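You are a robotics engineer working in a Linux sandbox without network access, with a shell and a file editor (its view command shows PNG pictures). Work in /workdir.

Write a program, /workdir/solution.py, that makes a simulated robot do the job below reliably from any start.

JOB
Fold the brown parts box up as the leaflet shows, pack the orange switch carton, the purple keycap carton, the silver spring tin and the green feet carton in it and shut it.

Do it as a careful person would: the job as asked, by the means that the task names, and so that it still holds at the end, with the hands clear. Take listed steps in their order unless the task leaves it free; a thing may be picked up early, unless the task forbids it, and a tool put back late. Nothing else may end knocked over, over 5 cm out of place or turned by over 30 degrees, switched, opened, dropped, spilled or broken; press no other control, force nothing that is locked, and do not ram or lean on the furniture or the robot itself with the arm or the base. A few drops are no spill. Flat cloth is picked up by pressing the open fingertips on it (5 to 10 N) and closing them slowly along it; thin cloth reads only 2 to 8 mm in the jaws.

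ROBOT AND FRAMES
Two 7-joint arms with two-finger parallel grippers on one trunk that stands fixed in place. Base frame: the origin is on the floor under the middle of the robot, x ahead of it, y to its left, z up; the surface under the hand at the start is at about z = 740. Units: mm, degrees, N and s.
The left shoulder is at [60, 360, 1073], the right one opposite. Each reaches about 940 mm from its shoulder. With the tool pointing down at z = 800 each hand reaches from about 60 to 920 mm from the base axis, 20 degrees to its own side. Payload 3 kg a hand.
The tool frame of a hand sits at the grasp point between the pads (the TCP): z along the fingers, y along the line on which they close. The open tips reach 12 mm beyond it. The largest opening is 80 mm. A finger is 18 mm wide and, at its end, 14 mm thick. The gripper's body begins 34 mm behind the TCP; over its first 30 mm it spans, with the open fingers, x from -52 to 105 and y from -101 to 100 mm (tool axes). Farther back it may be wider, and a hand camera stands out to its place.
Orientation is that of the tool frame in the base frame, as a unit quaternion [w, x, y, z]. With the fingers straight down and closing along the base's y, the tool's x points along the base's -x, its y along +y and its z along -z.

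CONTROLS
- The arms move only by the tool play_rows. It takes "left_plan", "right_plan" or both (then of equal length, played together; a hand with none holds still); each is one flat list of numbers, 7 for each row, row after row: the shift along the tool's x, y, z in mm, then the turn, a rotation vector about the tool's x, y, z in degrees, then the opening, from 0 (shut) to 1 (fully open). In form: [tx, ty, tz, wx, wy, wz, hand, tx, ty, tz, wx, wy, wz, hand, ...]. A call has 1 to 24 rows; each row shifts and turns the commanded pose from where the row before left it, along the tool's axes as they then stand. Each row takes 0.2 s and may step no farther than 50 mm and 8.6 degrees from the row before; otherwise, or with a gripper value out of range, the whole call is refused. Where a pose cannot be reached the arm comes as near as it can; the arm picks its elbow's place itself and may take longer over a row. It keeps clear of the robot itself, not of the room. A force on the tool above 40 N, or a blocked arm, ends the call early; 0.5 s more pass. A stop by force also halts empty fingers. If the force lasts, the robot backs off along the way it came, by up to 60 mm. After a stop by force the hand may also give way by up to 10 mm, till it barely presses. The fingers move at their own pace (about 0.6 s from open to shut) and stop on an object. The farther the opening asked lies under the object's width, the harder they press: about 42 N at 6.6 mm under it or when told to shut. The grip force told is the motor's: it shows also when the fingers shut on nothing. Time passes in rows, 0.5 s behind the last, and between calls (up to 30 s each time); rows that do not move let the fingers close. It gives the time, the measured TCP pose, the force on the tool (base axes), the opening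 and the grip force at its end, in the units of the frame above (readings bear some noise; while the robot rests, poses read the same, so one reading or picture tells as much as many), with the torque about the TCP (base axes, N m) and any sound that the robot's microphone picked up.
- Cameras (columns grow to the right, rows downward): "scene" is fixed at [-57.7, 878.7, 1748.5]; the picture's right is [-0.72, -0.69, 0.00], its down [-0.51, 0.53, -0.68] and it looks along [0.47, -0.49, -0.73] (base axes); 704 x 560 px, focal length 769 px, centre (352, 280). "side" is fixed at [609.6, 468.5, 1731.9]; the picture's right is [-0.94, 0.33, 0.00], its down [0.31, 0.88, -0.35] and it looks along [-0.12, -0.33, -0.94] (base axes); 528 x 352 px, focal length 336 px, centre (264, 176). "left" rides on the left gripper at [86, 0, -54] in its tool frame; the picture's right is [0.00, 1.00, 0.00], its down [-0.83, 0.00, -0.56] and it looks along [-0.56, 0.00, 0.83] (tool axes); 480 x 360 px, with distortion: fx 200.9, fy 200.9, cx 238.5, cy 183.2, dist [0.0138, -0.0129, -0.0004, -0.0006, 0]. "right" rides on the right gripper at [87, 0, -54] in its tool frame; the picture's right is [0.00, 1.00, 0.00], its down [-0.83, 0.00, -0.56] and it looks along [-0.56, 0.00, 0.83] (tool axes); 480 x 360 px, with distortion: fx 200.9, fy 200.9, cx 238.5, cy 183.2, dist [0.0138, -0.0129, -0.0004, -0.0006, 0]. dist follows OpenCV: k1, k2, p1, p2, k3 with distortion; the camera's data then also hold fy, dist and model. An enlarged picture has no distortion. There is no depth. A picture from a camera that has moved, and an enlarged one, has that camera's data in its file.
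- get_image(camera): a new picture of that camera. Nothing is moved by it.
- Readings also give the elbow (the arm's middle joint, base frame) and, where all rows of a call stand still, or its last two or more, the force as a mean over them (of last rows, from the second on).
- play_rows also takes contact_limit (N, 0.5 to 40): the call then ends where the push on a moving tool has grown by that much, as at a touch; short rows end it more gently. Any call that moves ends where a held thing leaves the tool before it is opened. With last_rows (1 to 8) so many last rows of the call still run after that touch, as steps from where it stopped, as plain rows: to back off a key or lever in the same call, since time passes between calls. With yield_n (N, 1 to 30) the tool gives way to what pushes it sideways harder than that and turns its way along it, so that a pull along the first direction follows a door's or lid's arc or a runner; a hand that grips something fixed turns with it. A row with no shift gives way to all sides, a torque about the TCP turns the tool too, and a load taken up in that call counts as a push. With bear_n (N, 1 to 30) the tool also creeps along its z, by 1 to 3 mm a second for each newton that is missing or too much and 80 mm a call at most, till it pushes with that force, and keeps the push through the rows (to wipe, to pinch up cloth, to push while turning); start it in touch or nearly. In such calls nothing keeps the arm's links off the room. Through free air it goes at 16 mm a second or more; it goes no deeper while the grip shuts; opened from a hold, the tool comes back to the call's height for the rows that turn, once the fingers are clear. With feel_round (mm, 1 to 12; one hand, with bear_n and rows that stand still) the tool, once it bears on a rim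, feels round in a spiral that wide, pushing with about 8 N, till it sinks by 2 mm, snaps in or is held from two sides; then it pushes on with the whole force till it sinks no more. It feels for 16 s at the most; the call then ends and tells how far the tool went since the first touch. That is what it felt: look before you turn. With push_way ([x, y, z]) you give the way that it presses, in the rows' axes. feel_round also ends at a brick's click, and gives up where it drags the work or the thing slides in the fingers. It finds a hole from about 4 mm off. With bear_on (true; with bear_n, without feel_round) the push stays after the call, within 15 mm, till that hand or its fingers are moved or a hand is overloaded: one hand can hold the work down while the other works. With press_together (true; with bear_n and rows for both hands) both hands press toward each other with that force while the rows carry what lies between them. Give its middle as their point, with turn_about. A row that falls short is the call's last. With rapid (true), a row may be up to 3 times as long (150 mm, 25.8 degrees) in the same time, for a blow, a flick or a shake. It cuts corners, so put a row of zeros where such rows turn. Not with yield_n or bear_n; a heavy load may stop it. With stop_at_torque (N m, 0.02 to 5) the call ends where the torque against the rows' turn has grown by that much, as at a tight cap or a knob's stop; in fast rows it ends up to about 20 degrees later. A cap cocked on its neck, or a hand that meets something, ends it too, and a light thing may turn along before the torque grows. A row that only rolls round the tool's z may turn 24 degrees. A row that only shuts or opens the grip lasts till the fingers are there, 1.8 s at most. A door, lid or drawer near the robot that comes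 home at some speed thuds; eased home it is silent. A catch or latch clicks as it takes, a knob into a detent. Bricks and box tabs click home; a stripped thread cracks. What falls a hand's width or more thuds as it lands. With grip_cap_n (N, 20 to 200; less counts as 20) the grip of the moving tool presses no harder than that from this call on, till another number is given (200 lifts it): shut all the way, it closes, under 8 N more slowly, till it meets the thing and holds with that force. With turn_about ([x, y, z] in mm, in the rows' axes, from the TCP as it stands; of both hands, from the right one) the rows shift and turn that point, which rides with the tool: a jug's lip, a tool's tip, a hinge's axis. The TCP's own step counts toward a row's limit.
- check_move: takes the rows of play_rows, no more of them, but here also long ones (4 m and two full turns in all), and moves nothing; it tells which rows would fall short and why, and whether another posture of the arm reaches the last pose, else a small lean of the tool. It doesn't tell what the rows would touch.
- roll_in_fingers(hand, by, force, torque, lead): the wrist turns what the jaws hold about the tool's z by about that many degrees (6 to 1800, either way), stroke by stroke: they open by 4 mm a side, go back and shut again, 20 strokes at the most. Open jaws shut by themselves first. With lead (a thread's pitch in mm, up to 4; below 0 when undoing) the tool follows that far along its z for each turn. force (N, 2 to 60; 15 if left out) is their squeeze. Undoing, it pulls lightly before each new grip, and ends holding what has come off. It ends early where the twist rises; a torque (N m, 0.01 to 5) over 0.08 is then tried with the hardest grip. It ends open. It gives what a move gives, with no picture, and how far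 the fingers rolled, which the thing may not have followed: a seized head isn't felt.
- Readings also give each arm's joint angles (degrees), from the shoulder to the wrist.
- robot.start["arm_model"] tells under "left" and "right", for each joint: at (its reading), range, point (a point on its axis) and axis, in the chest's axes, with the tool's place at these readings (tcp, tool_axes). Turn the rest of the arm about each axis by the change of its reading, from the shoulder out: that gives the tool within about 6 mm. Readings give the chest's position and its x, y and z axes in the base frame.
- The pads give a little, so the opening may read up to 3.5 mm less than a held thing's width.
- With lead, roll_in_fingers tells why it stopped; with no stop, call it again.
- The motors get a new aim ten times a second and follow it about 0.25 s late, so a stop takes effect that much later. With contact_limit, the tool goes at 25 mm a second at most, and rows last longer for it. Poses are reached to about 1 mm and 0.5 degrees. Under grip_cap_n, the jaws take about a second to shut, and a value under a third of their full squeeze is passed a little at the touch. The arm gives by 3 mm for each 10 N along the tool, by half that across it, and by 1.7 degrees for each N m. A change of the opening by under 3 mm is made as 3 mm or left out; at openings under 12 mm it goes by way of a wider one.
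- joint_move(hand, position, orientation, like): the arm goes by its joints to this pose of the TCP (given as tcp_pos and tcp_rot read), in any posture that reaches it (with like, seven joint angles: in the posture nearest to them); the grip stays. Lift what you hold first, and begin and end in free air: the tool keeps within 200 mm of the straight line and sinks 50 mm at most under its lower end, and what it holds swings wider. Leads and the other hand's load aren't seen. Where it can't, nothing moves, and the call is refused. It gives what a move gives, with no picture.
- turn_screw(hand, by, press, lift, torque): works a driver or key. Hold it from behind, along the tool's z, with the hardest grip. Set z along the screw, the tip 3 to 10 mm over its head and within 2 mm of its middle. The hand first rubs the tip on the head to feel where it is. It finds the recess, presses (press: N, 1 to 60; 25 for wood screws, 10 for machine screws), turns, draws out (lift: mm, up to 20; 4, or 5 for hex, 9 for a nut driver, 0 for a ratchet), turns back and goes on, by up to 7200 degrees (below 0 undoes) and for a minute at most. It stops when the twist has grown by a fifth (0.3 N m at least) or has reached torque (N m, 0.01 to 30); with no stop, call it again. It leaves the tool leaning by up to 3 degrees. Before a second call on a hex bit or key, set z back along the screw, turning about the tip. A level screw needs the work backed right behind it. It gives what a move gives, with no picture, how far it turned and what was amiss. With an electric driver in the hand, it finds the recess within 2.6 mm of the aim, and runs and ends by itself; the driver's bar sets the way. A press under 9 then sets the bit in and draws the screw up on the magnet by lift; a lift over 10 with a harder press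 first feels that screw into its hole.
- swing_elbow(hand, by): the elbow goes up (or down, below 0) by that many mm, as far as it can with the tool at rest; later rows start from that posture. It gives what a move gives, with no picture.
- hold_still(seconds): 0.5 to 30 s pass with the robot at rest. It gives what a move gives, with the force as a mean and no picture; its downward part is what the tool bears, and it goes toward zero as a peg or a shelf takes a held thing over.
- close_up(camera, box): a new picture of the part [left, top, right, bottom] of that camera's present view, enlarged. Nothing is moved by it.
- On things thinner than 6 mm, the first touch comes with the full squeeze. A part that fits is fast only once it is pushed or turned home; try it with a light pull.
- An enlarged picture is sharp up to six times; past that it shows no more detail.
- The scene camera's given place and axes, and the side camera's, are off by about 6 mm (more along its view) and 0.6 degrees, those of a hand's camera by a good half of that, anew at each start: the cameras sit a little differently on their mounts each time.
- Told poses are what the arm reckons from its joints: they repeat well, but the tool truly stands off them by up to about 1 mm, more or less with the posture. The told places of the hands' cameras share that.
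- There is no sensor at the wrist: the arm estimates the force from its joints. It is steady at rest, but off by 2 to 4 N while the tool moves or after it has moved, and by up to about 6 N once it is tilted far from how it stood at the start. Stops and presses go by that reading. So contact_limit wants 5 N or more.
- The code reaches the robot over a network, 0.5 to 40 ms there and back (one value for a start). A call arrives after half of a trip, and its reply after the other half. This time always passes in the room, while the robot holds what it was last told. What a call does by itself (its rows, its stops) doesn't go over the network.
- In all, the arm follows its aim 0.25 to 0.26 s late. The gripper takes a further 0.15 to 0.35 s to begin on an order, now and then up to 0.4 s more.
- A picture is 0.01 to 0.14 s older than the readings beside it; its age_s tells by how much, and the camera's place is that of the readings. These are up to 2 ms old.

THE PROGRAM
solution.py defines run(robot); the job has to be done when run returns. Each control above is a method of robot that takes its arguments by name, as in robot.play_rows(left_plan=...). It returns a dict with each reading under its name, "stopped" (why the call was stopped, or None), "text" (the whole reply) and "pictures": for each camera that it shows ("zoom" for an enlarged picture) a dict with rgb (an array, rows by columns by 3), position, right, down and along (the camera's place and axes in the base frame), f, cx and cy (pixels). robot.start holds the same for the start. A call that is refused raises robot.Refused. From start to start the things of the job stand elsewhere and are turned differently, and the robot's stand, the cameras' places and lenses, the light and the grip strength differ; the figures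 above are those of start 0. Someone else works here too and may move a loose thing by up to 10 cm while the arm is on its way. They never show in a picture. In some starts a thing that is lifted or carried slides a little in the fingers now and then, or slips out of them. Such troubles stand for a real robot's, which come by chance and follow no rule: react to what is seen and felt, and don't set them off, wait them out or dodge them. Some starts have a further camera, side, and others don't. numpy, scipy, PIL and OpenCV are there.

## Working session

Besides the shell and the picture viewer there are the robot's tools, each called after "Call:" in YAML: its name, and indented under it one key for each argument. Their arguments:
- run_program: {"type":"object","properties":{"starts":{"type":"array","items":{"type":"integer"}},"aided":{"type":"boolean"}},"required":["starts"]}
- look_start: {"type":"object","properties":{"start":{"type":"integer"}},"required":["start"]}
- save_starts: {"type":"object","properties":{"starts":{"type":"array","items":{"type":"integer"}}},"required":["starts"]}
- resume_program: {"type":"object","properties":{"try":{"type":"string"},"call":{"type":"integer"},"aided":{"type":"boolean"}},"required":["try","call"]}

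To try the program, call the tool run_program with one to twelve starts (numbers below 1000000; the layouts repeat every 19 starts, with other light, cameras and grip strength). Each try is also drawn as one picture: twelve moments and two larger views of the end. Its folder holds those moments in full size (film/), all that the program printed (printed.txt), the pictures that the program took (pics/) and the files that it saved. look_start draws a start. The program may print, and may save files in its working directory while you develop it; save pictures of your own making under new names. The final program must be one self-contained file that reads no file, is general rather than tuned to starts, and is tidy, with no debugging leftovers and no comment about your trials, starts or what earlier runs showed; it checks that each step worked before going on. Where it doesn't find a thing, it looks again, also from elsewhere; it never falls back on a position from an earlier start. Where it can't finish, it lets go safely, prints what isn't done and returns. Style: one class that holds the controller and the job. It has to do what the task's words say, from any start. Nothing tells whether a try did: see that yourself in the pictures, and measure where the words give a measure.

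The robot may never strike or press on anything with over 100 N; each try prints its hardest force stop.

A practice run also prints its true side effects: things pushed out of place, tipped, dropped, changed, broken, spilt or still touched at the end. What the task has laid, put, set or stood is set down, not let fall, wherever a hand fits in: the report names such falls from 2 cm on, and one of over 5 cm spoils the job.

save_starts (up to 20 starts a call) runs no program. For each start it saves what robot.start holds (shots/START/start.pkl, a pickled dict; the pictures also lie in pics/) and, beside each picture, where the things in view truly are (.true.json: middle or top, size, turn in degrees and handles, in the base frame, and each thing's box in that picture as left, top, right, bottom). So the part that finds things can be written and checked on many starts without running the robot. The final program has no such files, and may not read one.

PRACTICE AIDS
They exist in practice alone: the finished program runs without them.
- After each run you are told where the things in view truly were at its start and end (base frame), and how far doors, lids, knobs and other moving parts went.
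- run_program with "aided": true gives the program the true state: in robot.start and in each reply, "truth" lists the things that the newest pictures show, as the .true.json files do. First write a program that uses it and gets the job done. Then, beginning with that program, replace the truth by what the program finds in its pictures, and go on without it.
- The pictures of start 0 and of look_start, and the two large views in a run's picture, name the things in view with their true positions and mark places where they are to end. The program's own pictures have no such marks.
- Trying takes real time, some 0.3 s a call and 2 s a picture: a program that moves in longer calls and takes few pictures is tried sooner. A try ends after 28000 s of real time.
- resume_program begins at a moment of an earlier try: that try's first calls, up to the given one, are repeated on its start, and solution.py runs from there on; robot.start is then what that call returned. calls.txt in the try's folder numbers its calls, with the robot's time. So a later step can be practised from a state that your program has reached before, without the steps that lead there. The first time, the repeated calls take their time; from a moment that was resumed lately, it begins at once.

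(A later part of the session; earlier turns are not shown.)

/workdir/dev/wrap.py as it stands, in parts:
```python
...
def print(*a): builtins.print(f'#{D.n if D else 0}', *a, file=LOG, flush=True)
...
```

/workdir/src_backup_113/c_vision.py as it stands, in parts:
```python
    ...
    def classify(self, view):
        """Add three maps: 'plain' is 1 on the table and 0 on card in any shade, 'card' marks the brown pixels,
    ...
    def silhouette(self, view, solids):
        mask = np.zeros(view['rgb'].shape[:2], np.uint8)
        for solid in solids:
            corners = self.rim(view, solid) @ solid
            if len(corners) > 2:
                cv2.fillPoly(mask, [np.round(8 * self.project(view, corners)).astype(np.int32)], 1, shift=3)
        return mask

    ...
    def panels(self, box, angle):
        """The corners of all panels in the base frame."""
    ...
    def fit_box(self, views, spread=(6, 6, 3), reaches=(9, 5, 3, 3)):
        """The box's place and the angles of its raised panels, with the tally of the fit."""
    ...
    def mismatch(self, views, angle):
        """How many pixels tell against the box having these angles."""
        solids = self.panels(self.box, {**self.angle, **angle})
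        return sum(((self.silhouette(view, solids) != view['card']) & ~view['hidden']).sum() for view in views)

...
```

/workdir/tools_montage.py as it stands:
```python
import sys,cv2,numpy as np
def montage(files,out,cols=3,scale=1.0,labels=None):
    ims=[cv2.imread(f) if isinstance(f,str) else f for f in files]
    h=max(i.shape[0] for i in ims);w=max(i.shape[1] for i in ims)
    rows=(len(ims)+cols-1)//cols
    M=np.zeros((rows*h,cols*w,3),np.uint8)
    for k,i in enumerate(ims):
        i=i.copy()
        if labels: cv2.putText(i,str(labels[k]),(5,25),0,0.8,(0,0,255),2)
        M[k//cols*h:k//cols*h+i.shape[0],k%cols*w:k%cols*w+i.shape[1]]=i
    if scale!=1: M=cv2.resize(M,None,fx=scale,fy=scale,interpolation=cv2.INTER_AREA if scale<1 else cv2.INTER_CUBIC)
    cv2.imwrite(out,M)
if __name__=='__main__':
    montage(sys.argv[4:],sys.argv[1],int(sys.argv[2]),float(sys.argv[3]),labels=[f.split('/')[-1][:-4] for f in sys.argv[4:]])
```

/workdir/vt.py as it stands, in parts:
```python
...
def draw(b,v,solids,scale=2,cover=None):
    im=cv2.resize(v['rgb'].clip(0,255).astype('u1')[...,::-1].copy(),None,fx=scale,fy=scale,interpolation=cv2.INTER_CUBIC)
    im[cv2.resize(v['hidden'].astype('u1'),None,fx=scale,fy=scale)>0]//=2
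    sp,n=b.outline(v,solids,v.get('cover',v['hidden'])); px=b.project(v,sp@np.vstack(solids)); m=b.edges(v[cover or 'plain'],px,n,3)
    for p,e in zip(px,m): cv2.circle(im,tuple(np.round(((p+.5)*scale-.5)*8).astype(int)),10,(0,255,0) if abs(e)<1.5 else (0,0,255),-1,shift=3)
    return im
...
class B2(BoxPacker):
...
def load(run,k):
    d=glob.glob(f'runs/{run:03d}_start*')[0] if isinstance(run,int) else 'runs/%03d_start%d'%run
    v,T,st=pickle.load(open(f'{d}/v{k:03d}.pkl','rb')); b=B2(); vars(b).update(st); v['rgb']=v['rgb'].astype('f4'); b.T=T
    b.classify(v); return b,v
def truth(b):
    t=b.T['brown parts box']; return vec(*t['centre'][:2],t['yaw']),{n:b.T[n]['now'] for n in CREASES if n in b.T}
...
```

Call:
resume_program:
  try: "114_start3018"
  call: 255
  aided: true

```text
start 3018: the program ran to its end; ended at 738 s after 170 calls; force stops 0; side effects: none; picture: runs/118_start3018/film.png
truly, at the start (base frame, mm): brown parts box middle [435.0, 203.0, 741.0], turned -80.0 degrees; orange switch carton middle [447.0, -159.0, 754.0], turned 101.0 degrees; brown parts box inside top [436.0, 204.0, 743.0], turned -80.0 degrees; purple keycap carton middle [508.0, -54.0, 753.0], turned 94.0 degrees; silver spring tin middle [522.0, -153.0, 753.0], turned 98.0 degrees; green feet carton middle [432.0, -60.0, 753.0], turned 104.0 degrees; brown parts box left lid wing middle [584.0, 340.0, 741.0], turned to 0.0 degrees (shut 90.0, open 0.0); brown parts box left back ear middle [499.0, 337.0, 741.0], turned to 0.0 degrees (shut 90.0, open 0.0); brown parts box lid middle [600.0, 231.0, 741.0], turned to -0.0 degrees (shut 90.0, open 0.0); brown parts box back wall middle [520.0, 218.0, 741.0], turned to -0.0 degrees (shut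 90.0, open 0.0); brown parts box lid flap middle [675.0, 244.0, 741.0], turned to 0.0 degrees (shut 90.0, open 0.0); brown parts box left side middle [415.0, 323.0, 741.0], turned to 0.0 degrees (shut 90.0, open 0.0); brown parts box right lid wing middle [621.0, 123.0, 741.0], turned to 0.0 degrees (shut 90.0, open 0.0); brown parts box right back ear middle [539.0, 98.0, 741.0], turned to 0.0 degrees (shut 90.0, open 0.0); brown parts box left front ear middle [328.0, 308.0, 741.0], turned to -0.0 degrees (shut 90.0, open 0.0); brown parts box front wall middle [350.0, 189.0, 741.0], turned to -0.0 degrees (shut 90.0, open 0.0)
truly, at the end (base frame, mm): brown parts box middle [457.0, 186.0, 741.0], turned -90.0 degrees; orange switch carton middle [447.0, -159.0, 754.0], turned 101.0 degrees; brown parts box inside top [458.0, 186.0, 743.0], turned -90.0 degrees; purple keycap carton middle [508.0, -54.0, 753.0], turned 94.0 degrees; silver spring tin middle [522.0, -153.0, 753.0], turned 98.0 degrees; green feet carton middle [432.0, -60.0, 753.0], turned 104.0 degrees; brown parts box left side middle [456.0, 283.0, 766.0], turned to 88.8 degrees (shut 90.0, open 0.0); brown parts box right side middle [457.0, 89.0, 766.0], turned to 88.8 degrees (shut 90.0, open 0.0); brown parts box left lid wing middle [614.0, 277.0, 795.0], turned to 92.8 degrees (shut 90.0, open 0.0); brown parts box left back ear middle [517.0, 256.0, 767.0], turned to 85.0 degrees (shut 90.0, open 0.0); brown parts box right back ear middle [517.0, 116.0, 767.0], turned to 84.9 degrees (shut 90.0, open 0.0); brown parts box right lid wing middle [620.0, 76.0, 778.0], turned to 0.4 degrees (shut 90.0, open 0.0); blue order tray middle [478.0, -109.0, 746.0], turned 98.0 degrees; brown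 parts box wall top middle [398.0, 186.0, 791.0], turned to 82.0 degrees (shut 90.0, open 0.0); brown parts box back wall middle [541.0, 186.0, 750.0], turned to 19.9 degrees (shut 90.0, open 0.0); brown parts box lid middle [618.0, 186.0, 777.0], turned to 0.0 degrees (shut 90.0, open 0.0)
truly, parts that move: brown parts box left lid wing turns from 90 (shut) to 0 (open) degrees: 0 at the start, 0 to 154.9 on the way, 92.8 at the end; brown parts box left back ear turns from 90 (shut) to 0 (open) degrees: 0 at the start, 0 to 88.9 on the way, 85 at the end; brown parts box lid turns from 90 (shut) to 0 (open) degrees: -0 at the start, -0.8 to 0.6 on the way, 0 at the end; brown parts box back wall turns from 90 (shut) to 0 (open) degrees: -0 at the start, -0.1 to 81.6 on the way, 19.9 at the end; brown parts box lid flap turns from 90 (shut) to 0 (open) degrees: 0 at the start, 0 to 101 on the way, 57.3 at the end; brown parts box left side turns from 90 (shut) to 0 (open) degrees: 0 at the start, 0 to 89.1 on the way, 88.8 at the end; brown parts box right lid wing turns from 90 (shut) to 0 (open) degrees: 0 at the start, 0 to 0.4 on the way, 0.4 at the end; brown parts box right back ear turns from 90 (shut) to 0 (open) degrees: 0 at the start, 0 to 88.9 on the way, 84.9 at the end
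```

```bash
cd /workdir; cat runs/118*/log.txt | cut -c1-200; PYTHONPATH=$PYTHONPATH:. python3 tmp/arms4.py 118_
```

```text
#10   OFF l fold_back_wall [-0.4  1.5  6.1] 2.6
#11   OFF l unpinch [-0.5  1.1  6.1] 2.7
#19 v4 ftbw [500,149,-25]  fw=89 wt=83 iw=96 bw=-0/34 ls=89 lfe=90 lbe=85 rs=89 rbe=85
#42 v8 ftf [500,150,-25]  bw=17 lf=58 rfe=90
#59 v12 stbip [456,186,-90] 
#69   lift l llw 270 0 182
#101 v16 rtllw [457,186,-90]  llw=91/34
#124 v20 rtllw [457,186,-90]  llw=92/33
#147 v24 rtllw [457,185,-90]  llw=93/32
#170 v28 rtllw [457,186,-90]  llw=93/31
118_3018 16  | 2 #74 lift 1-1 p37,33 | 4 #114 crea 1-1 p35,29 | 6 #161 wait 1-1 p36,30 | 91 #30 wait 6-1 p79,57
```

```bash
cd /workdir; cat > tmp/q1.py <<'E'
from vt import *
ims=[]
b,v3=load(118,15); v4=load(118,16)[1]; V=[v3,v4]
print({k:round(x) for k,x in b.angle.items()},b.box, truth(load(118,17)[0]))
for a in (90,34):
    b.angle['left lid wing']=a
    for R in ((5,3,3),(12,7,4,3)):
        r=b.fit_box(V,reaches=R); print(a,R,r[0],{k:round(x) for k,x in r[1].items()},r[2])
    for v in V: ims.append(draw(b,v,b.panels(b.box,b.angle)))
montage(ims,'tmp/a.png',2,.75,[15,16,15,16])
print([(a,int(b.mismatch([v3],{'left lid wing':a})),int(b.mismatch([v4],{'left lid wing':a}))) for a in range(0,121,10)])
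E
PYTHONPATH=$PYTHONPATH:. python3 tmp/q1.py; python3 tr.py 118 1 14
```

```text
{'front wall': 90, 'wall top': 80, 'inner wall': 99, 'back wall': 17, 'lid': 0, 'lid flap': 58, 'left side': 89, 'left front ear': 90, 'left back ear': 87, 'left lid wing': 90, 'right side': 89, 'right front ear': 90, 'right back ear': 86, 'right lid wing': 0} [455.7 186.2 -89.6] (array([457., 186., -90.]), {'front wall': 89.5, 'wall top': 82.0, 'inner wall': 97.1, 'back wall': 18.4, 'lid': -0.0, 'lid flap': 57.4, 'left side': 88.9, 'left front ear': 89.6, 'left back ear': 85.1, 'left lid wing': 90.6, 'right side': 88.8, 'right front ear': 89.6, 'right back ear': 85.0, 'right lid wing': 0.4})
90 (5, 3, 3) [456.7 185.9 -89.8] {'back wall': 18, 'lid flap': 59, 'left back ear': 87, 'left lid wing': 91, 'right back ear': 86} [639 679]
90 (12, 7, 4, 3) [456.7 185.9 -89.8] {'back wall': 18, 'lid flap': 59, 'left back ear': 87, 'left lid wing': 91, 'right back ear': 86} [641 680]
34 (5, 3, 3) [456.8 185.9 -89.9] {'back wall': 18, 'lid flap': 59, 'left back ear': 87, 'left lid wing': 30, 'right back ear': 86} [634 666]
34 (12, 7, 4, 3) [456.8 185.9 -89.9] {'back wall': 18, 'lid flap': 59, 'left back ear': 87, 'left lid wing': 30, 'right back ear': 86} [634 666]
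[(0, 18710, 18384), (10, 18494, 18292), (20, 18279, 18213), (30, 17982, 18180), (40, 17715, 18192), (50, 17803, 18221), (60, 17868, 18216), (70, 17868, 18211), (80, 17868, 18178), (90, 17866, 18142), (100, 17866, 18198), (110, 17866, 18267), (120, 17890, 18378)]
#1 stand_aside r4 [80 -291 218] lag[-0.3 -0 0.9] w80.1 F[-0 0 0]
#2 hover l24 [-96 31 89] lag[-0.4 -0.3 -0.3] w47.8 F[1 1 0]
#3 hover l2 [-97 16 78] lag[-0.2 0.4 0] w47.8 F[0 0 0]
#6 pinch l3 [-97 36 33] lag[-0 0.6 -0.1] w47.8 F[0 -2 1]
#7 pinch l1 [-97 36 33] lag[-0 0.6 -0] w2.9 F[0 -2 1]
#8 fold_back_wall l19 [-97 96 17] lag[0.4 3.9 4.4] w2.9 F[0 6 13]
#9 wait hold_still
#10 fold_back_wall l19 [-97 36 33] lag[-1 1.2 6.1] w2.9 F[-0 6 18]
#11 unpinch l1 [-97 36 33] lag[-0.9 0.8 6.1] w39.8 F[0 -1 0]
#12 unpinch l1 [-98 13 66] lag[-1.7 -0 0.4] w39.8 F[0 -0 -1]
#13 rise l1 [-98 13 78] lag[-1.8 0.4 0] w39.8 F[-1 -0 -2]
#14 look l24 [-81 191 207] lag[-2.3 -0.2 0.4] w79.8 F[1 -2 -0] r24 [79 -124 218] lag[-0.3 -0.2 0.7] w80.1 F[0 -0 0]
```

View /workdir/tmp/a.png

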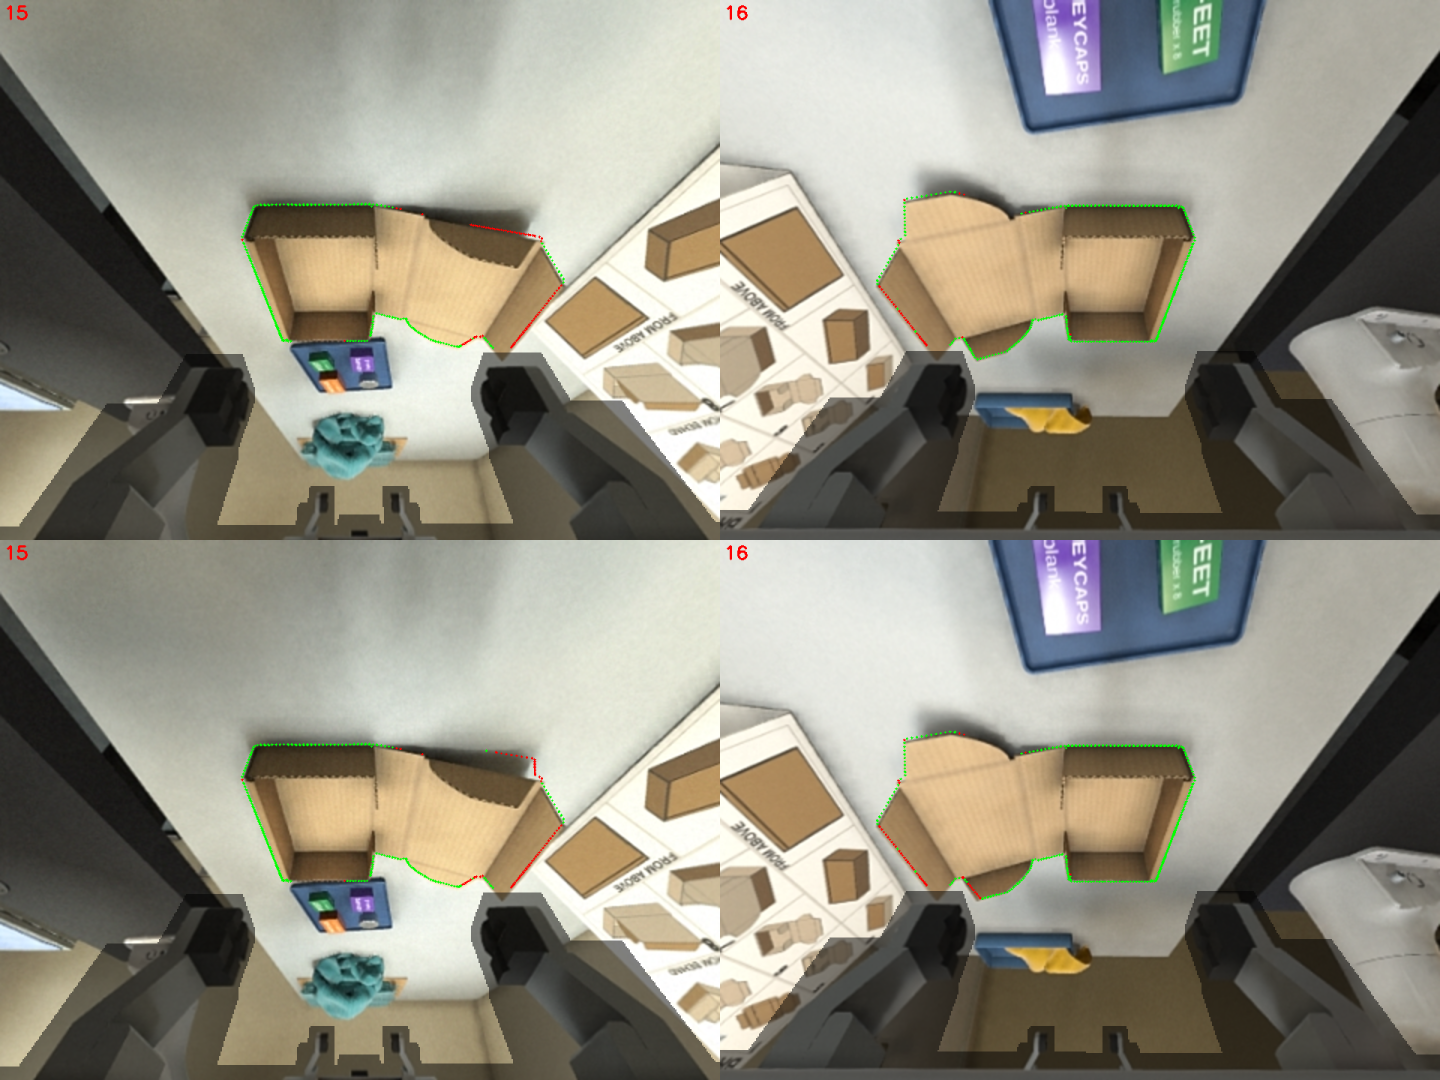

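```bash
cd /workdir
ls -d runs/*/ | while read d; do n=$(ls $d 2>/dev/null | grep -c '^v.*pkl'); [ $n -gt 20 ] && echo -n "$(basename $d):$n "; done; echo
cat > tmp/q3.py <<'E'
from vt import *
import sys,os,random
H=np.zeros((2,12,16))
random.seed(1)
files=[f for p in sys.argv[1:] for f in glob.glob(f'runs/{p}*/v*.pkl')]
random.shuffle(files); n=0
for f in files[:500]:
    v,T,st=pickle.load(open(f,'rb')); b=B2(); vars(b).update(st); v['rgb']=v['rgb'].astype('f4'); b.T=T
    if b.box is None or v['eye'][2]<980 or 'brown parts box' not in T or b.packed: continue
    b.classify(v); box,a=truth(b); b.box=box; b.angle.update(a)
    try: box,a,t=b.fit_box([v],(1,1,.3),(5,3,3))
    except Exception: continue
    if t[0]<.85*t[1] or t[1]<100: continue
    b.box=box; b.angle.update(a); n+=1
    m=b.silhouette(v,b.panels(b.box,b.angle))
    inn=(cv2.erode(m,np.ones((5,5)))>0)&~v['hidden']; out=(cv2.dilate(m,np.ones((41,41)))>0)&(cv2.dilate(m,np.ones((7,7)))==0)&~v['hidden']
    r,g,bl=np.moveaxis(cv2.GaussianBlur(v['rgb']/b.white[v['hand']],(0,0),.8),-1,0); w=(r-bl)/(r+g+bl+.05)
    for i,k in enumerate((inn,out)):
        H[i]+=np.histogram2d(r[k].clip(0,1.199),w[k].clip(0,.319),[np.arange(0,1.21,.1),np.arange(0,.321,.02)])[0]
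print(n); np.set_printoptions(linewidth=200)
for i in (0,1):
    print('in' if i==0 else 'out','   ',' '.join(f'{x:5.2f}' for x in np.arange(0,.32,.02)))
    for j,row_ in enumerate(H[i]/n): print(f'r{j/10:.1f}  ',' '.join(f'{x:5.0f}' for x in row_))
E
PYTHONPATH=$PYTHONPATH:. python3 tmp/q3.py 114 118 117 106 104
```

```text
063_start4:40 064_start4:56 067_start4:40 068_start1:56 068_start15:100 068_start9:60 083_start0:50 083_start10:96 083_start3:106 083_start9:102 090_start11:96 090_start12:102 090_start13:108 090_start18:103 090_start2:96 090_start5:102 090_start6:96 090_start8:96 091_start12:24 093_start12:121 094_start12:98 095_start12:32 097_start111:96 097_start131:96 097_start135:112 097_start164:102 097_start184:96 097_start19:96 097_start193:114 097_start39:96 097_start64:100 097_start90:52 104_start1009:100 104_start2005:100 104_start2006:100 104_start2007:106 104_start2008:100 104_start2009:100 104_start2010:100 104_start2011:108 104_start2012:100 104_start2013:116 106_start3017:104 106_start3018:44 114_start2008:40 114_start3018:40 114_start4008:40 118_start3018:28 
192
in      0.00  0.02  0.04  0.06  0.08  0.10  0.12  0.14  0.16  0.18  0.20  0.22  0.24  0.26  0.28  0.30
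r0.0       0     0     0     0     0     0     0     0     0     0     0     0     0     0     0     1
r0.1       0     0     0     0     0     0     0     1     2     3     2     2     2     3     3     6
r0.2       0     0     0     0     0     1     4    12    35    84    47    21    18    13     6     4
r0.3       0     0     0     0     0     2     8    28   120   283   132    58    37    17     4     2
r0.4       0     0     0     0     1     2    10    43   233   328   127    69    34    11     0     0
r0.5       0     0     0     1     2     4    26    84   233   182   102    47    13     1     0     0
r0.6       0     0     0     2     3    10    57   180   193    88    50    16     4     0     0     0
r0.7       0     0     1     4     6    17   126   481   335    85    19     2     0     0     0     0
r0.8       0     0     1     4     8    25   215  1220   726    98     9     0     0     0     0     0
r0.9       0     0     1     4     7    28   521  2027   692    64     0     0     0     0     0     0
r1.0       0     0     1     1     4    27   961  2753   221     3     0     0     0     0     0     0
r1.1       0     0     0     1     1    18  1131  2007    49     0     0     0     0     0     0     0
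out      0.00  0.02  0.04  0.06  0.08  0.10  0.12  0.14  0.16  0.18  0.20  0.22  0.24  0.26  0.28  0.30
r0.0      22    23    17    13    10     5     2     0     0     0     0     0     0     0     0     0
r0.1      76    45    41    22    11     4     2     0     0     0     0     0     0     0     0     0
r0.2     152    31    20     5     3     1     1     0     0     0     0     0     0     0     0     1
r0.3     118    17    13     7     4     2     3     1     3     3     0     0     0     0     0     4
r0.4      93    31    16    13     7     2     2     1     2     0     0     0     0     0     0     1
r0.5     220    73    22    17    19     2     1     2     1     0     0     0     0     0     0     1
r0.6     592   168    36     7     7     1     1     1     1     0     0     0     0     0     0     1
r0.7     927   221    29     3     2     2     2     3     3     3     2     0     0     0     0     2
r0.8    1555   310    14     2     3     1     1     1     2    12    12     0     0     0     0     3
r0.9    2361   380     6     2     1     0     0     0     0     4     2     0     0     1     0     4
r1.0    2416   140     6     1     0     0     0     0     0     0     0     0     0     0     0     3
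r1.1    2123   107    18     0     0     0     0     0     0     0     0     0     0     0     0     0
```

```bash
cd /workdir && ls && wc -l src/*.py
```

```text
__pycache__
b.sh
dev
dry.py
ed.py
geo.py
l1.sh
l2.sh
lg.sh
m.sh
pics
r.sh
runs
shots
solution.py
solution_102.py
solution_105.py
solution_113.py
src
src_backup_090
src_backup_101
src_backup_105
src_backup_113
st.py
st.sh
start0
t.py
tmp
tools_montage.py
topview.py
tr.py
v_tmp.py
vt.py
zm.py
  186 src/a_head.py
  176 src/b_motion.py
  299 src/c_vision.py
  147 src/d_watch.py
  434 src/e_fold.py
  154 src/f_pack.py
   90 src/g_shut.py
 1486 total
```

```bash
cd /workdir && cat src/a_head.py src/b_motion.py
```

```text
"""Fold the brown parts box, pack the four parts in it and shut it.

The hand cameras find the box by fitting a jointed model of the blank to its outline. The same fit
tells after each step how far each panel stands, so a step is repeated until it is seen to be done.

Box frame: origin on the table under the middle of the floor, X along the long wall, Y toward the lid.
A pose is (TCP position, tool axes as columns, opening in mm). Lengths are in mm, angles in degrees.
"""
import itertools
from collections import namedtuple
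from contextlib import suppress
from functools import partial

import cv2
import numpy as np
from scipy.ndimage import binary_dilation, binary_opening, distance_transform_edt, gaussian_filter
from scipy.optimize import minimize
from scipy.spatial.transform import Rotation

X, Y, Z = np.eye(3)
HANDS = {'left': 1, 'right': -1}
TABLE = 740.0
CARD = 3.0
OPEN = 80.0
TIP = 12.0  # the fingertips, beyond the TCP
WRIST = 207.0  # the wrist, behind the TCP
FOREARM = 310.0  # the point behind the TCP that the arm's swing follows


def vec(*values):
    return np.array(values, float)


def other(hand):
    return 'right' if hand == 'left' else 'left'


def circle(angle):
    return vec(np.cos(np.radians(angle)), np.sin(np.radians(angle)))


def heading(azimuth):
    return vec(*circle(azimuth), 0)


def wrap(angle, middle=0):
    return (angle - middle + 180) % 360 + middle - 180


def rot(axis, angle=1.0):
    return cv2.Rodrigues(np.radians(angle) * np.asarray(axis, float))[0]


def rotvec(R):
    return np.degrees(Rotation.from_matrix(R).as_rotvec())


def tool(camera, toward=0, lean=0):
    """Fingers down, the camera at the azimuth `camera`, the body leaning to the azimuth `toward`."""
    return rot(heading(toward + 90), lean) @ rot(Z, camera) @ np.diag([1.0, -1, -1])


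def tip(point, R, opening, x=0.0, y=0.0):
    """The pose that puts the spot (x, y) of the fingertips' plane at `point`."""
    return np.asarray(point, float) - R @ vec(x, y, TIP), R, opening


def pad(point, R, opening, finger):
    """The pose that puts the pad's end of the finger at the azimuth `finger` at `point`."""
    return tip(point, R, opening, y=np.sign(R[:, 1] @ heading(finger)) * opening / 2)


def against(point, normal, R):
    """The pose in which the shut fingertips touch the card at `point` from the side `normal`."""
    corners = np.array([(x, y, 0) for x in (-8.5, 8.5) for y in (-13, 13)]) @ R.T
    return tip(point + normal * (CARD / 2 - 0.4 - (corners @ normal).min()), R, 0)


def shifted(pose, by, opening=None):
    return pose[0] + by, pose[1], pose[2] if opening is None else opening


def row(start, end):
    """The row of a plan that leads from one pose to the next."""
    (p, R, _), (q, S, opening) = start, end
    return [float(v) for v in (*(q - p) @ R, *rotvec(R.T @ S), opening / OPEN)]


def prism(outline, bottom, top):
    return np.array([(x, y, z) for z in (bottom, top) for x, y in outline], float)


def block(xs, ys, zs):
    return np.array(list(itertools.product(xs, ys, zs)), float)


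def blank():
    """For each panel: its parent, a point of its crease, the azimuth it points to, its corners."""
    def strip(x0, y0, x1, y1):
        return [(-x0, y0), (x0, y0), (x1, y1), (-x1, y1)]

    panels = {
        'floor': (None, (0, 0), 0, strip(96.5, -61.5, 96.5, 61.5)),
        'front wall': ('floor', (0, -61.5), 270, strip(96.5, -61.5, 96.5, -110.8)),
        'wall top': ('front wall', (0, -110.8), 270, strip(93, -110.8, 93, -117.5)),
        'inner wall': ('wall top', (0, -117.5), 270, strip(93.3, -117.5, 91, -163)),
        'back wall': ('floor', (0, 61.5), 90, strip(96.5, 61.5, 96.5, 110.5)),
        'lid': ('back wall', (0, 110.5), 90, strip(92, 110.5, 92, 223.5)),
        'lid flap': ('lid', (0, 223.5), 90, strip(87.6, 223.5, 76, 264.2))}
    for side, s in (('left', -1), ('right', 1)):
        half = {
            'side': ('floor', (96.5, 0), 90 - 90 * s, [(96.5, -58), (145.4, -58), (145.4, 58), (96.5, 58)]),
            'tab': ('inner wall', (53, -163), 270, [(36, -163), (70, -163), (69, -165.8), (37, -165.8)]),
            'front ear': (f'{side} side', (121, -58), 270,
                          [(98.5, -58), (143.7, -58), (143.7, -97.5), (133.5, -116.8), (98.5, -116.8)]),
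            'back ear': (f'{side} side', (121, 58), 90,
                         [(98.5, 58), (143.7, 58), (143.7, 95), (133.8, 114), (98.5, 114)]),
            'lid wing': ('lid', (92, 167), 90 - 90 * s,
                         [(92, 115.8), (106.5, 123), (119, 137), (133, 161), (133, 201.2), (92, 217.2)])}
        for name, (parent, (x, y), azimuth, outline) in half.items():
            panels[f'{side} {name}'] = parent, (s * x, y), azimuth, [(s * x, y) for x, y in outline]
    return {name: (parent, vec(*crease, CARD / 2), azimuth, prism(outline, 0, CARD))
            for name, (parent, crease, azimuth, outline) in panels.items()}


def gripper(opening):
    """The blocks that enclose a hand, in its tool frame."""
    fingers = [block((-x, x), (s * opening / 2, s * (opening / 2 + y)), z)
               for s in (-1, 1) for x, y, z in ((9, 14, (-6, TIP)), (11, 26, (-34, -6)))]
    return fingers + [block((-21, 21), (-101, 101), (-112, -34))]


PANELS = blank()
CREASES = [name for name in PANELS if name != 'floor' and 'tab' not in name]
LOCKED = {'front wall': 89.5, 'wall top': 80, 'inner wall': 99, 'left side': 89, 'right side': 89,
          'left front ear': 89.5, 'right front ear': 89.5}

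# size: along the tool's x, between the fingers, height; hues: the colour's range; place and turn: in the box
Part = namedtuple('Part', 'size hues place turn')
PARTS = {'orange switch carton': Part((76, 38, 20), (-15, 42), (0, 25), 180),
         'purple keycap carton': Part((40, 62, 19), (248, 300), (0, -21), 270),
         'silver spring tin': Part((42, 42, 18), None, (63.5, -2), 0),
         'green feet carton': Part((36, 44, 18), (70, 170), (-63, 0), 180)}


def body(name, middle, R):
    """The corners of a part, those of its top last."""
    (length, width, height), hues, *_ = PARTS[name]
    if hues:
        outline = list(itertools.product((-length / 2, length / 2), (-width / 2, width / 2)))
    else:
        outline = [width / 2 * circle(azimuth) for azimuth in range(0, 360, 20)]
    return prism(outline, -height / 2, height / 2) @ R.T + middle


def top_face(name, x, y, yaw, level=TABLE + CARD):
    """The corners of the top of a part that lies flat, which is well lit wherever it lies."""
    return np.split(body(name, vec(x, y, level + PARTS[name].size[2] / 2), rot(Z, yaw)), 2)[1]


class Role(namedtuple('Role', 'name worker camera slant y')):
    """How a side or a wing is raised: by which hand, turned which way, the other hand's slant, and at which Y."""

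    @property
    def crease(self):
        return vec(PANELS[self.name][1][0], self.y, 0)

    @property
    def sign(self):
        return np.sign(self.crease[0])

    @property
    def outward(self):
        return PANELS[self.name][2]

    @property
    def length(self):
        return 49.2 if 'side' in self.name else 40.7


class Setback(Exception):
    """A step did not go as planned and may be tried again."""


class Impasse(Exception):
    """The job cannot be finished."""


class BoxPacker:
    def __init__(self, robot):
        self.robot = robot
        self.readings = dict(robot.start)
        self.aim = {hand: self.measured(hand) for hand in HANDS}
        self.clicks = 0
        self.mount = {hand: np.zeros(6) for hand in HANDS}
        self.white = {}
        self.edge, self.leaflet = 200, 925
        self.tray = self.tray_middle = None
        self.tried = []
        self.untouched = True
        self.box = None
        self.angle = dict.fromkeys(CREASES, 0.0)
        self.locked = ()
        self.packed = set()
        self.seen = {}
        self.missed = []

    # ---------------------------------------------------------------- moving

    def call(self, control, **arguments):
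        try:
            reply = getattr(self.robot, control)(**arguments)
        except self.robot.Refused as why:
            raise Setback(f'{control} was refused: {why}') from None
        self.readings.update(reply)
        self.clicks += str(reply.get('heard')).count('click')
        return reply

    def wait(self, seconds):
        self.call('hold_still', seconds=seconds)

    def measured(self, hand):
        w, *xyz = self.readings[f'{hand}_tcp_rot']
        return (vec(*self.readings[f'{hand}_tcp_pos']), Rotation.from_quat([*xyz, w]).as_matrix(),
                float(np.clip(self.readings[f'{hand}_gripper_width'], 0, OPEN)))

    def width(self, hand):
        return self.measured(hand)[2]

    def lag(self, hand):
        """How far the hand stands off its aim, in box axes: the arm gives to what pushes it."""
        return rot(Z, -self.box[2]) @ (self.measured(hand)[0] - self.aim[hand][0])

    def force(self, hand):
        return rot(Z, -self.box[2]) @ vec(*self.readings[f'{hand}_wrist_force'])

    def resync(self, hand):
        self.aim[hand] = *self.measured(hand)[:2], self.aim[hand][2]

    def at(self, point, box=None):
        x, y, yaw = self.box if box is None else box
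        return vec(x, y, TABLE) + np.asarray(point, float) @ rot(Z, yaw).T

    def to_base(self, pose, box=None):
        return self.at(pose[0], box), rot(Z, (self.box if box is None else box)[2]) @ pose[1], pose[2]

    def to_box(self, pose):
        back = rot(Z, -self.box[2])
        return back @ (pose[0] - self.at((0, 0, 0))), back @ pose[1], pose[2]

    def play(self, ways, step=45.0, may_lose=False, may_touch=False, **options):
        """Take each hand through its base-frame poses, in rows of at most `step`."""
        stations = {}
        for hand, way in ways.items():
            stations[hand] = []
            for (p, R, _), (q, S, opening) in zip([self.aim[hand], *way], way):
                turn = rotvec(R.T @ S)
                n = int(max(np.linalg.norm(q - p) / step, np.linalg.norm(turn) / 8.3, 1e-3) + 0.9999)
                stations[hand] += [(p + (q - p) * k / n, R @ rot(turn, k / n), opening) for k in range(1, n + 1)]
        total = max(map(len, stations.values()))
        done = 0
        while done < total:
            plans = {}
            for hand, way in stations.items():
                plans[f'{hand}_plan'] = plan = []
                for k in range(done, min(done + 24, total)):
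                    station = way[min(k, len(way) - 1)]
                    plan += row(self.aim[hand], station)
                    self.aim[hand] = station
            reply = self.call('play_rows', **plans, **options)
            notes = [f'{key} {reply[key]}' for key in reply if 'out of reach' in key or 'leant on' in key]
            trouble = reply['stopped'] or ', '.join(notes)
            if not trouble:
                done += 24
                continue
            for hand in ways:
                self.resync(hand)
            if may_touch and 'as much as was asked' in trouble:
                return
            if not (may_lose and 'left the tool' in trouble):
                raise Setback(trouble)
            done += next(int(word) for word in trouble.split() if word.isdigit())

    def move(self, hand, poses, step=45.0, **options):
        """Take one hand through box-frame poses."""
        self.play({hand: [self.to_base(pose) for pose in poses]}, step, **options)

    def nudge(self, hand, by=(0, 0, 0), opening=None, step=45.0, **options):
        self.play({hand: [shifted(self.aim[hand], vec(*by), opening)]}, step, **options)

    @staticmethod
    def bearing(hand, point):
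        """The distance and the azimuth of a point from the hand's shoulder."""
        x, y = point[0] - 60, point[1] - 360 * HANDS[hand]
        return np.hypot(x, y), np.degrees(np.arctan2(y, x))

    def wrist(self, hand, pose):
        """A base-frame pose as the camera's azimuth, the lean and the wrist's roll from its mid-range."""
        point, R, _ = pose
        axis = np.cross(-Z, R[:, 2])
        lean = axis / max(np.linalg.norm(axis), 1e-9) * np.degrees(np.arccos(np.clip(-R[2, 2], -1, 1)))
        x, y, _ = rot(-lean) @ R[:, 0]
        middle = self.bearing(hand, point - FOREARM * R[:, 2])[1] + 180 - 45 * HANDS[hand]
        azimuth = wrap(np.degrees(np.arctan2(y, x)), middle)
        return azimuth, lean, azimuth - middle

    def route(self, hand, here, pose, height):
        """Poses that rise to `height` and cross over to above a base-frame pose, rolling the way the wrist can."""
        a, b = (vec(*p[:2], max(p[2], TABLE + height)) for p in (here[0], pose[0]))
        (azimuth0, lean0, _), (azimuth1, lean1, _) = self.wrist(hand, here), self.wrist(hand, pose)
        turn = abs(azimuth1 - azimuth0) + np.linalg.norm(lean1 - lean0)
        rows = int(max(np.linalg.norm(b - a) / 44, turn / 8)) + 1
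        way = [(a, here[1], here[2])] if a[2] > here[0][2] + 1 else []
        for t in np.linspace(0, 1, rows + 1)[1:]:
            R = rot(lean0 + (lean1 - lean0) * t) @ tool(azimuth0 + (azimuth1 - azimuth0) * t)
            way.append((a + (b - a) * t, R, pose[2]))
        return way

    def travel(self, goals, height=88):
        """Take hands that stand in free air over base-frame poses."""
        for hand in goals:
            if np.linalg.norm(self.measured(hand)[0] - self.aim[hand][0]) > 2.5:
                self.resync(hand)
        self.play({hand: self.route(hand, self.aim[hand], pose, height) for hand, pose in goals.items()})

    def can_play(self, moves):
        """Whether the robot could take its hands, one at a time, through these (hand, box-frame pose)."""
        here = dict(self.aim)
        plans = {hand: [] for hand in HANDS}
        for hand, pose in moves:
            way = self.route(hand, here[hand], self.to_base(pose), 0)
            for station in [way[len(way) // 2]] * (len(way) > 8) + way[-1:]:
                plans[hand] += row(here[hand], station)
                plans[other(hand)] += row(here[other(hand)], here[other(hand)])
                here[hand] = station
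        reply = self.call('check_move', left_plan=plans['left'], right_plan=plans['right'])
        return not any('fall short' in key for key in reply)

    def hover(self, hand, pose, height=88):
        """Go over a box-frame pose."""
        self.travel({hand: self.to_base(pose)}, height)

    def rise(self, hand, height=88):
        self.nudge(hand, Z * max(0, TABLE + height - self.aim[hand][0][2]))

    def settle(self, hand, pose):
        """Take the arm by its joints to a base-frame pose in free air, in its plain posture with the elbow up."""
        point, R, _ = pose
        side = HANDS[hand]
        swing = -side * self.bearing(hand, point - FOREARM * R[:, 2])[1]
        roll = side * self.wrist(hand, pose)[2] - 45
        *xyz, w = Rotation.from_matrix(R).as_quat().tolist()
        reply = self.call('joint_move', hand=hand, position=point.tolist(), orientation=[w, *xyz],
                          like=[float(swing), 10, 0, 115, 0, 60, float(roll)])
        self.aim[hand] = point, R, self.aim[hand][2]
        if reply['stopped']:
            self.resync(hand)
            raise Setback(reply['stopped'])

    def settle_arms(self):
        for hand in HANDS:
            self.settle(hand, self.aim[hand])
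```

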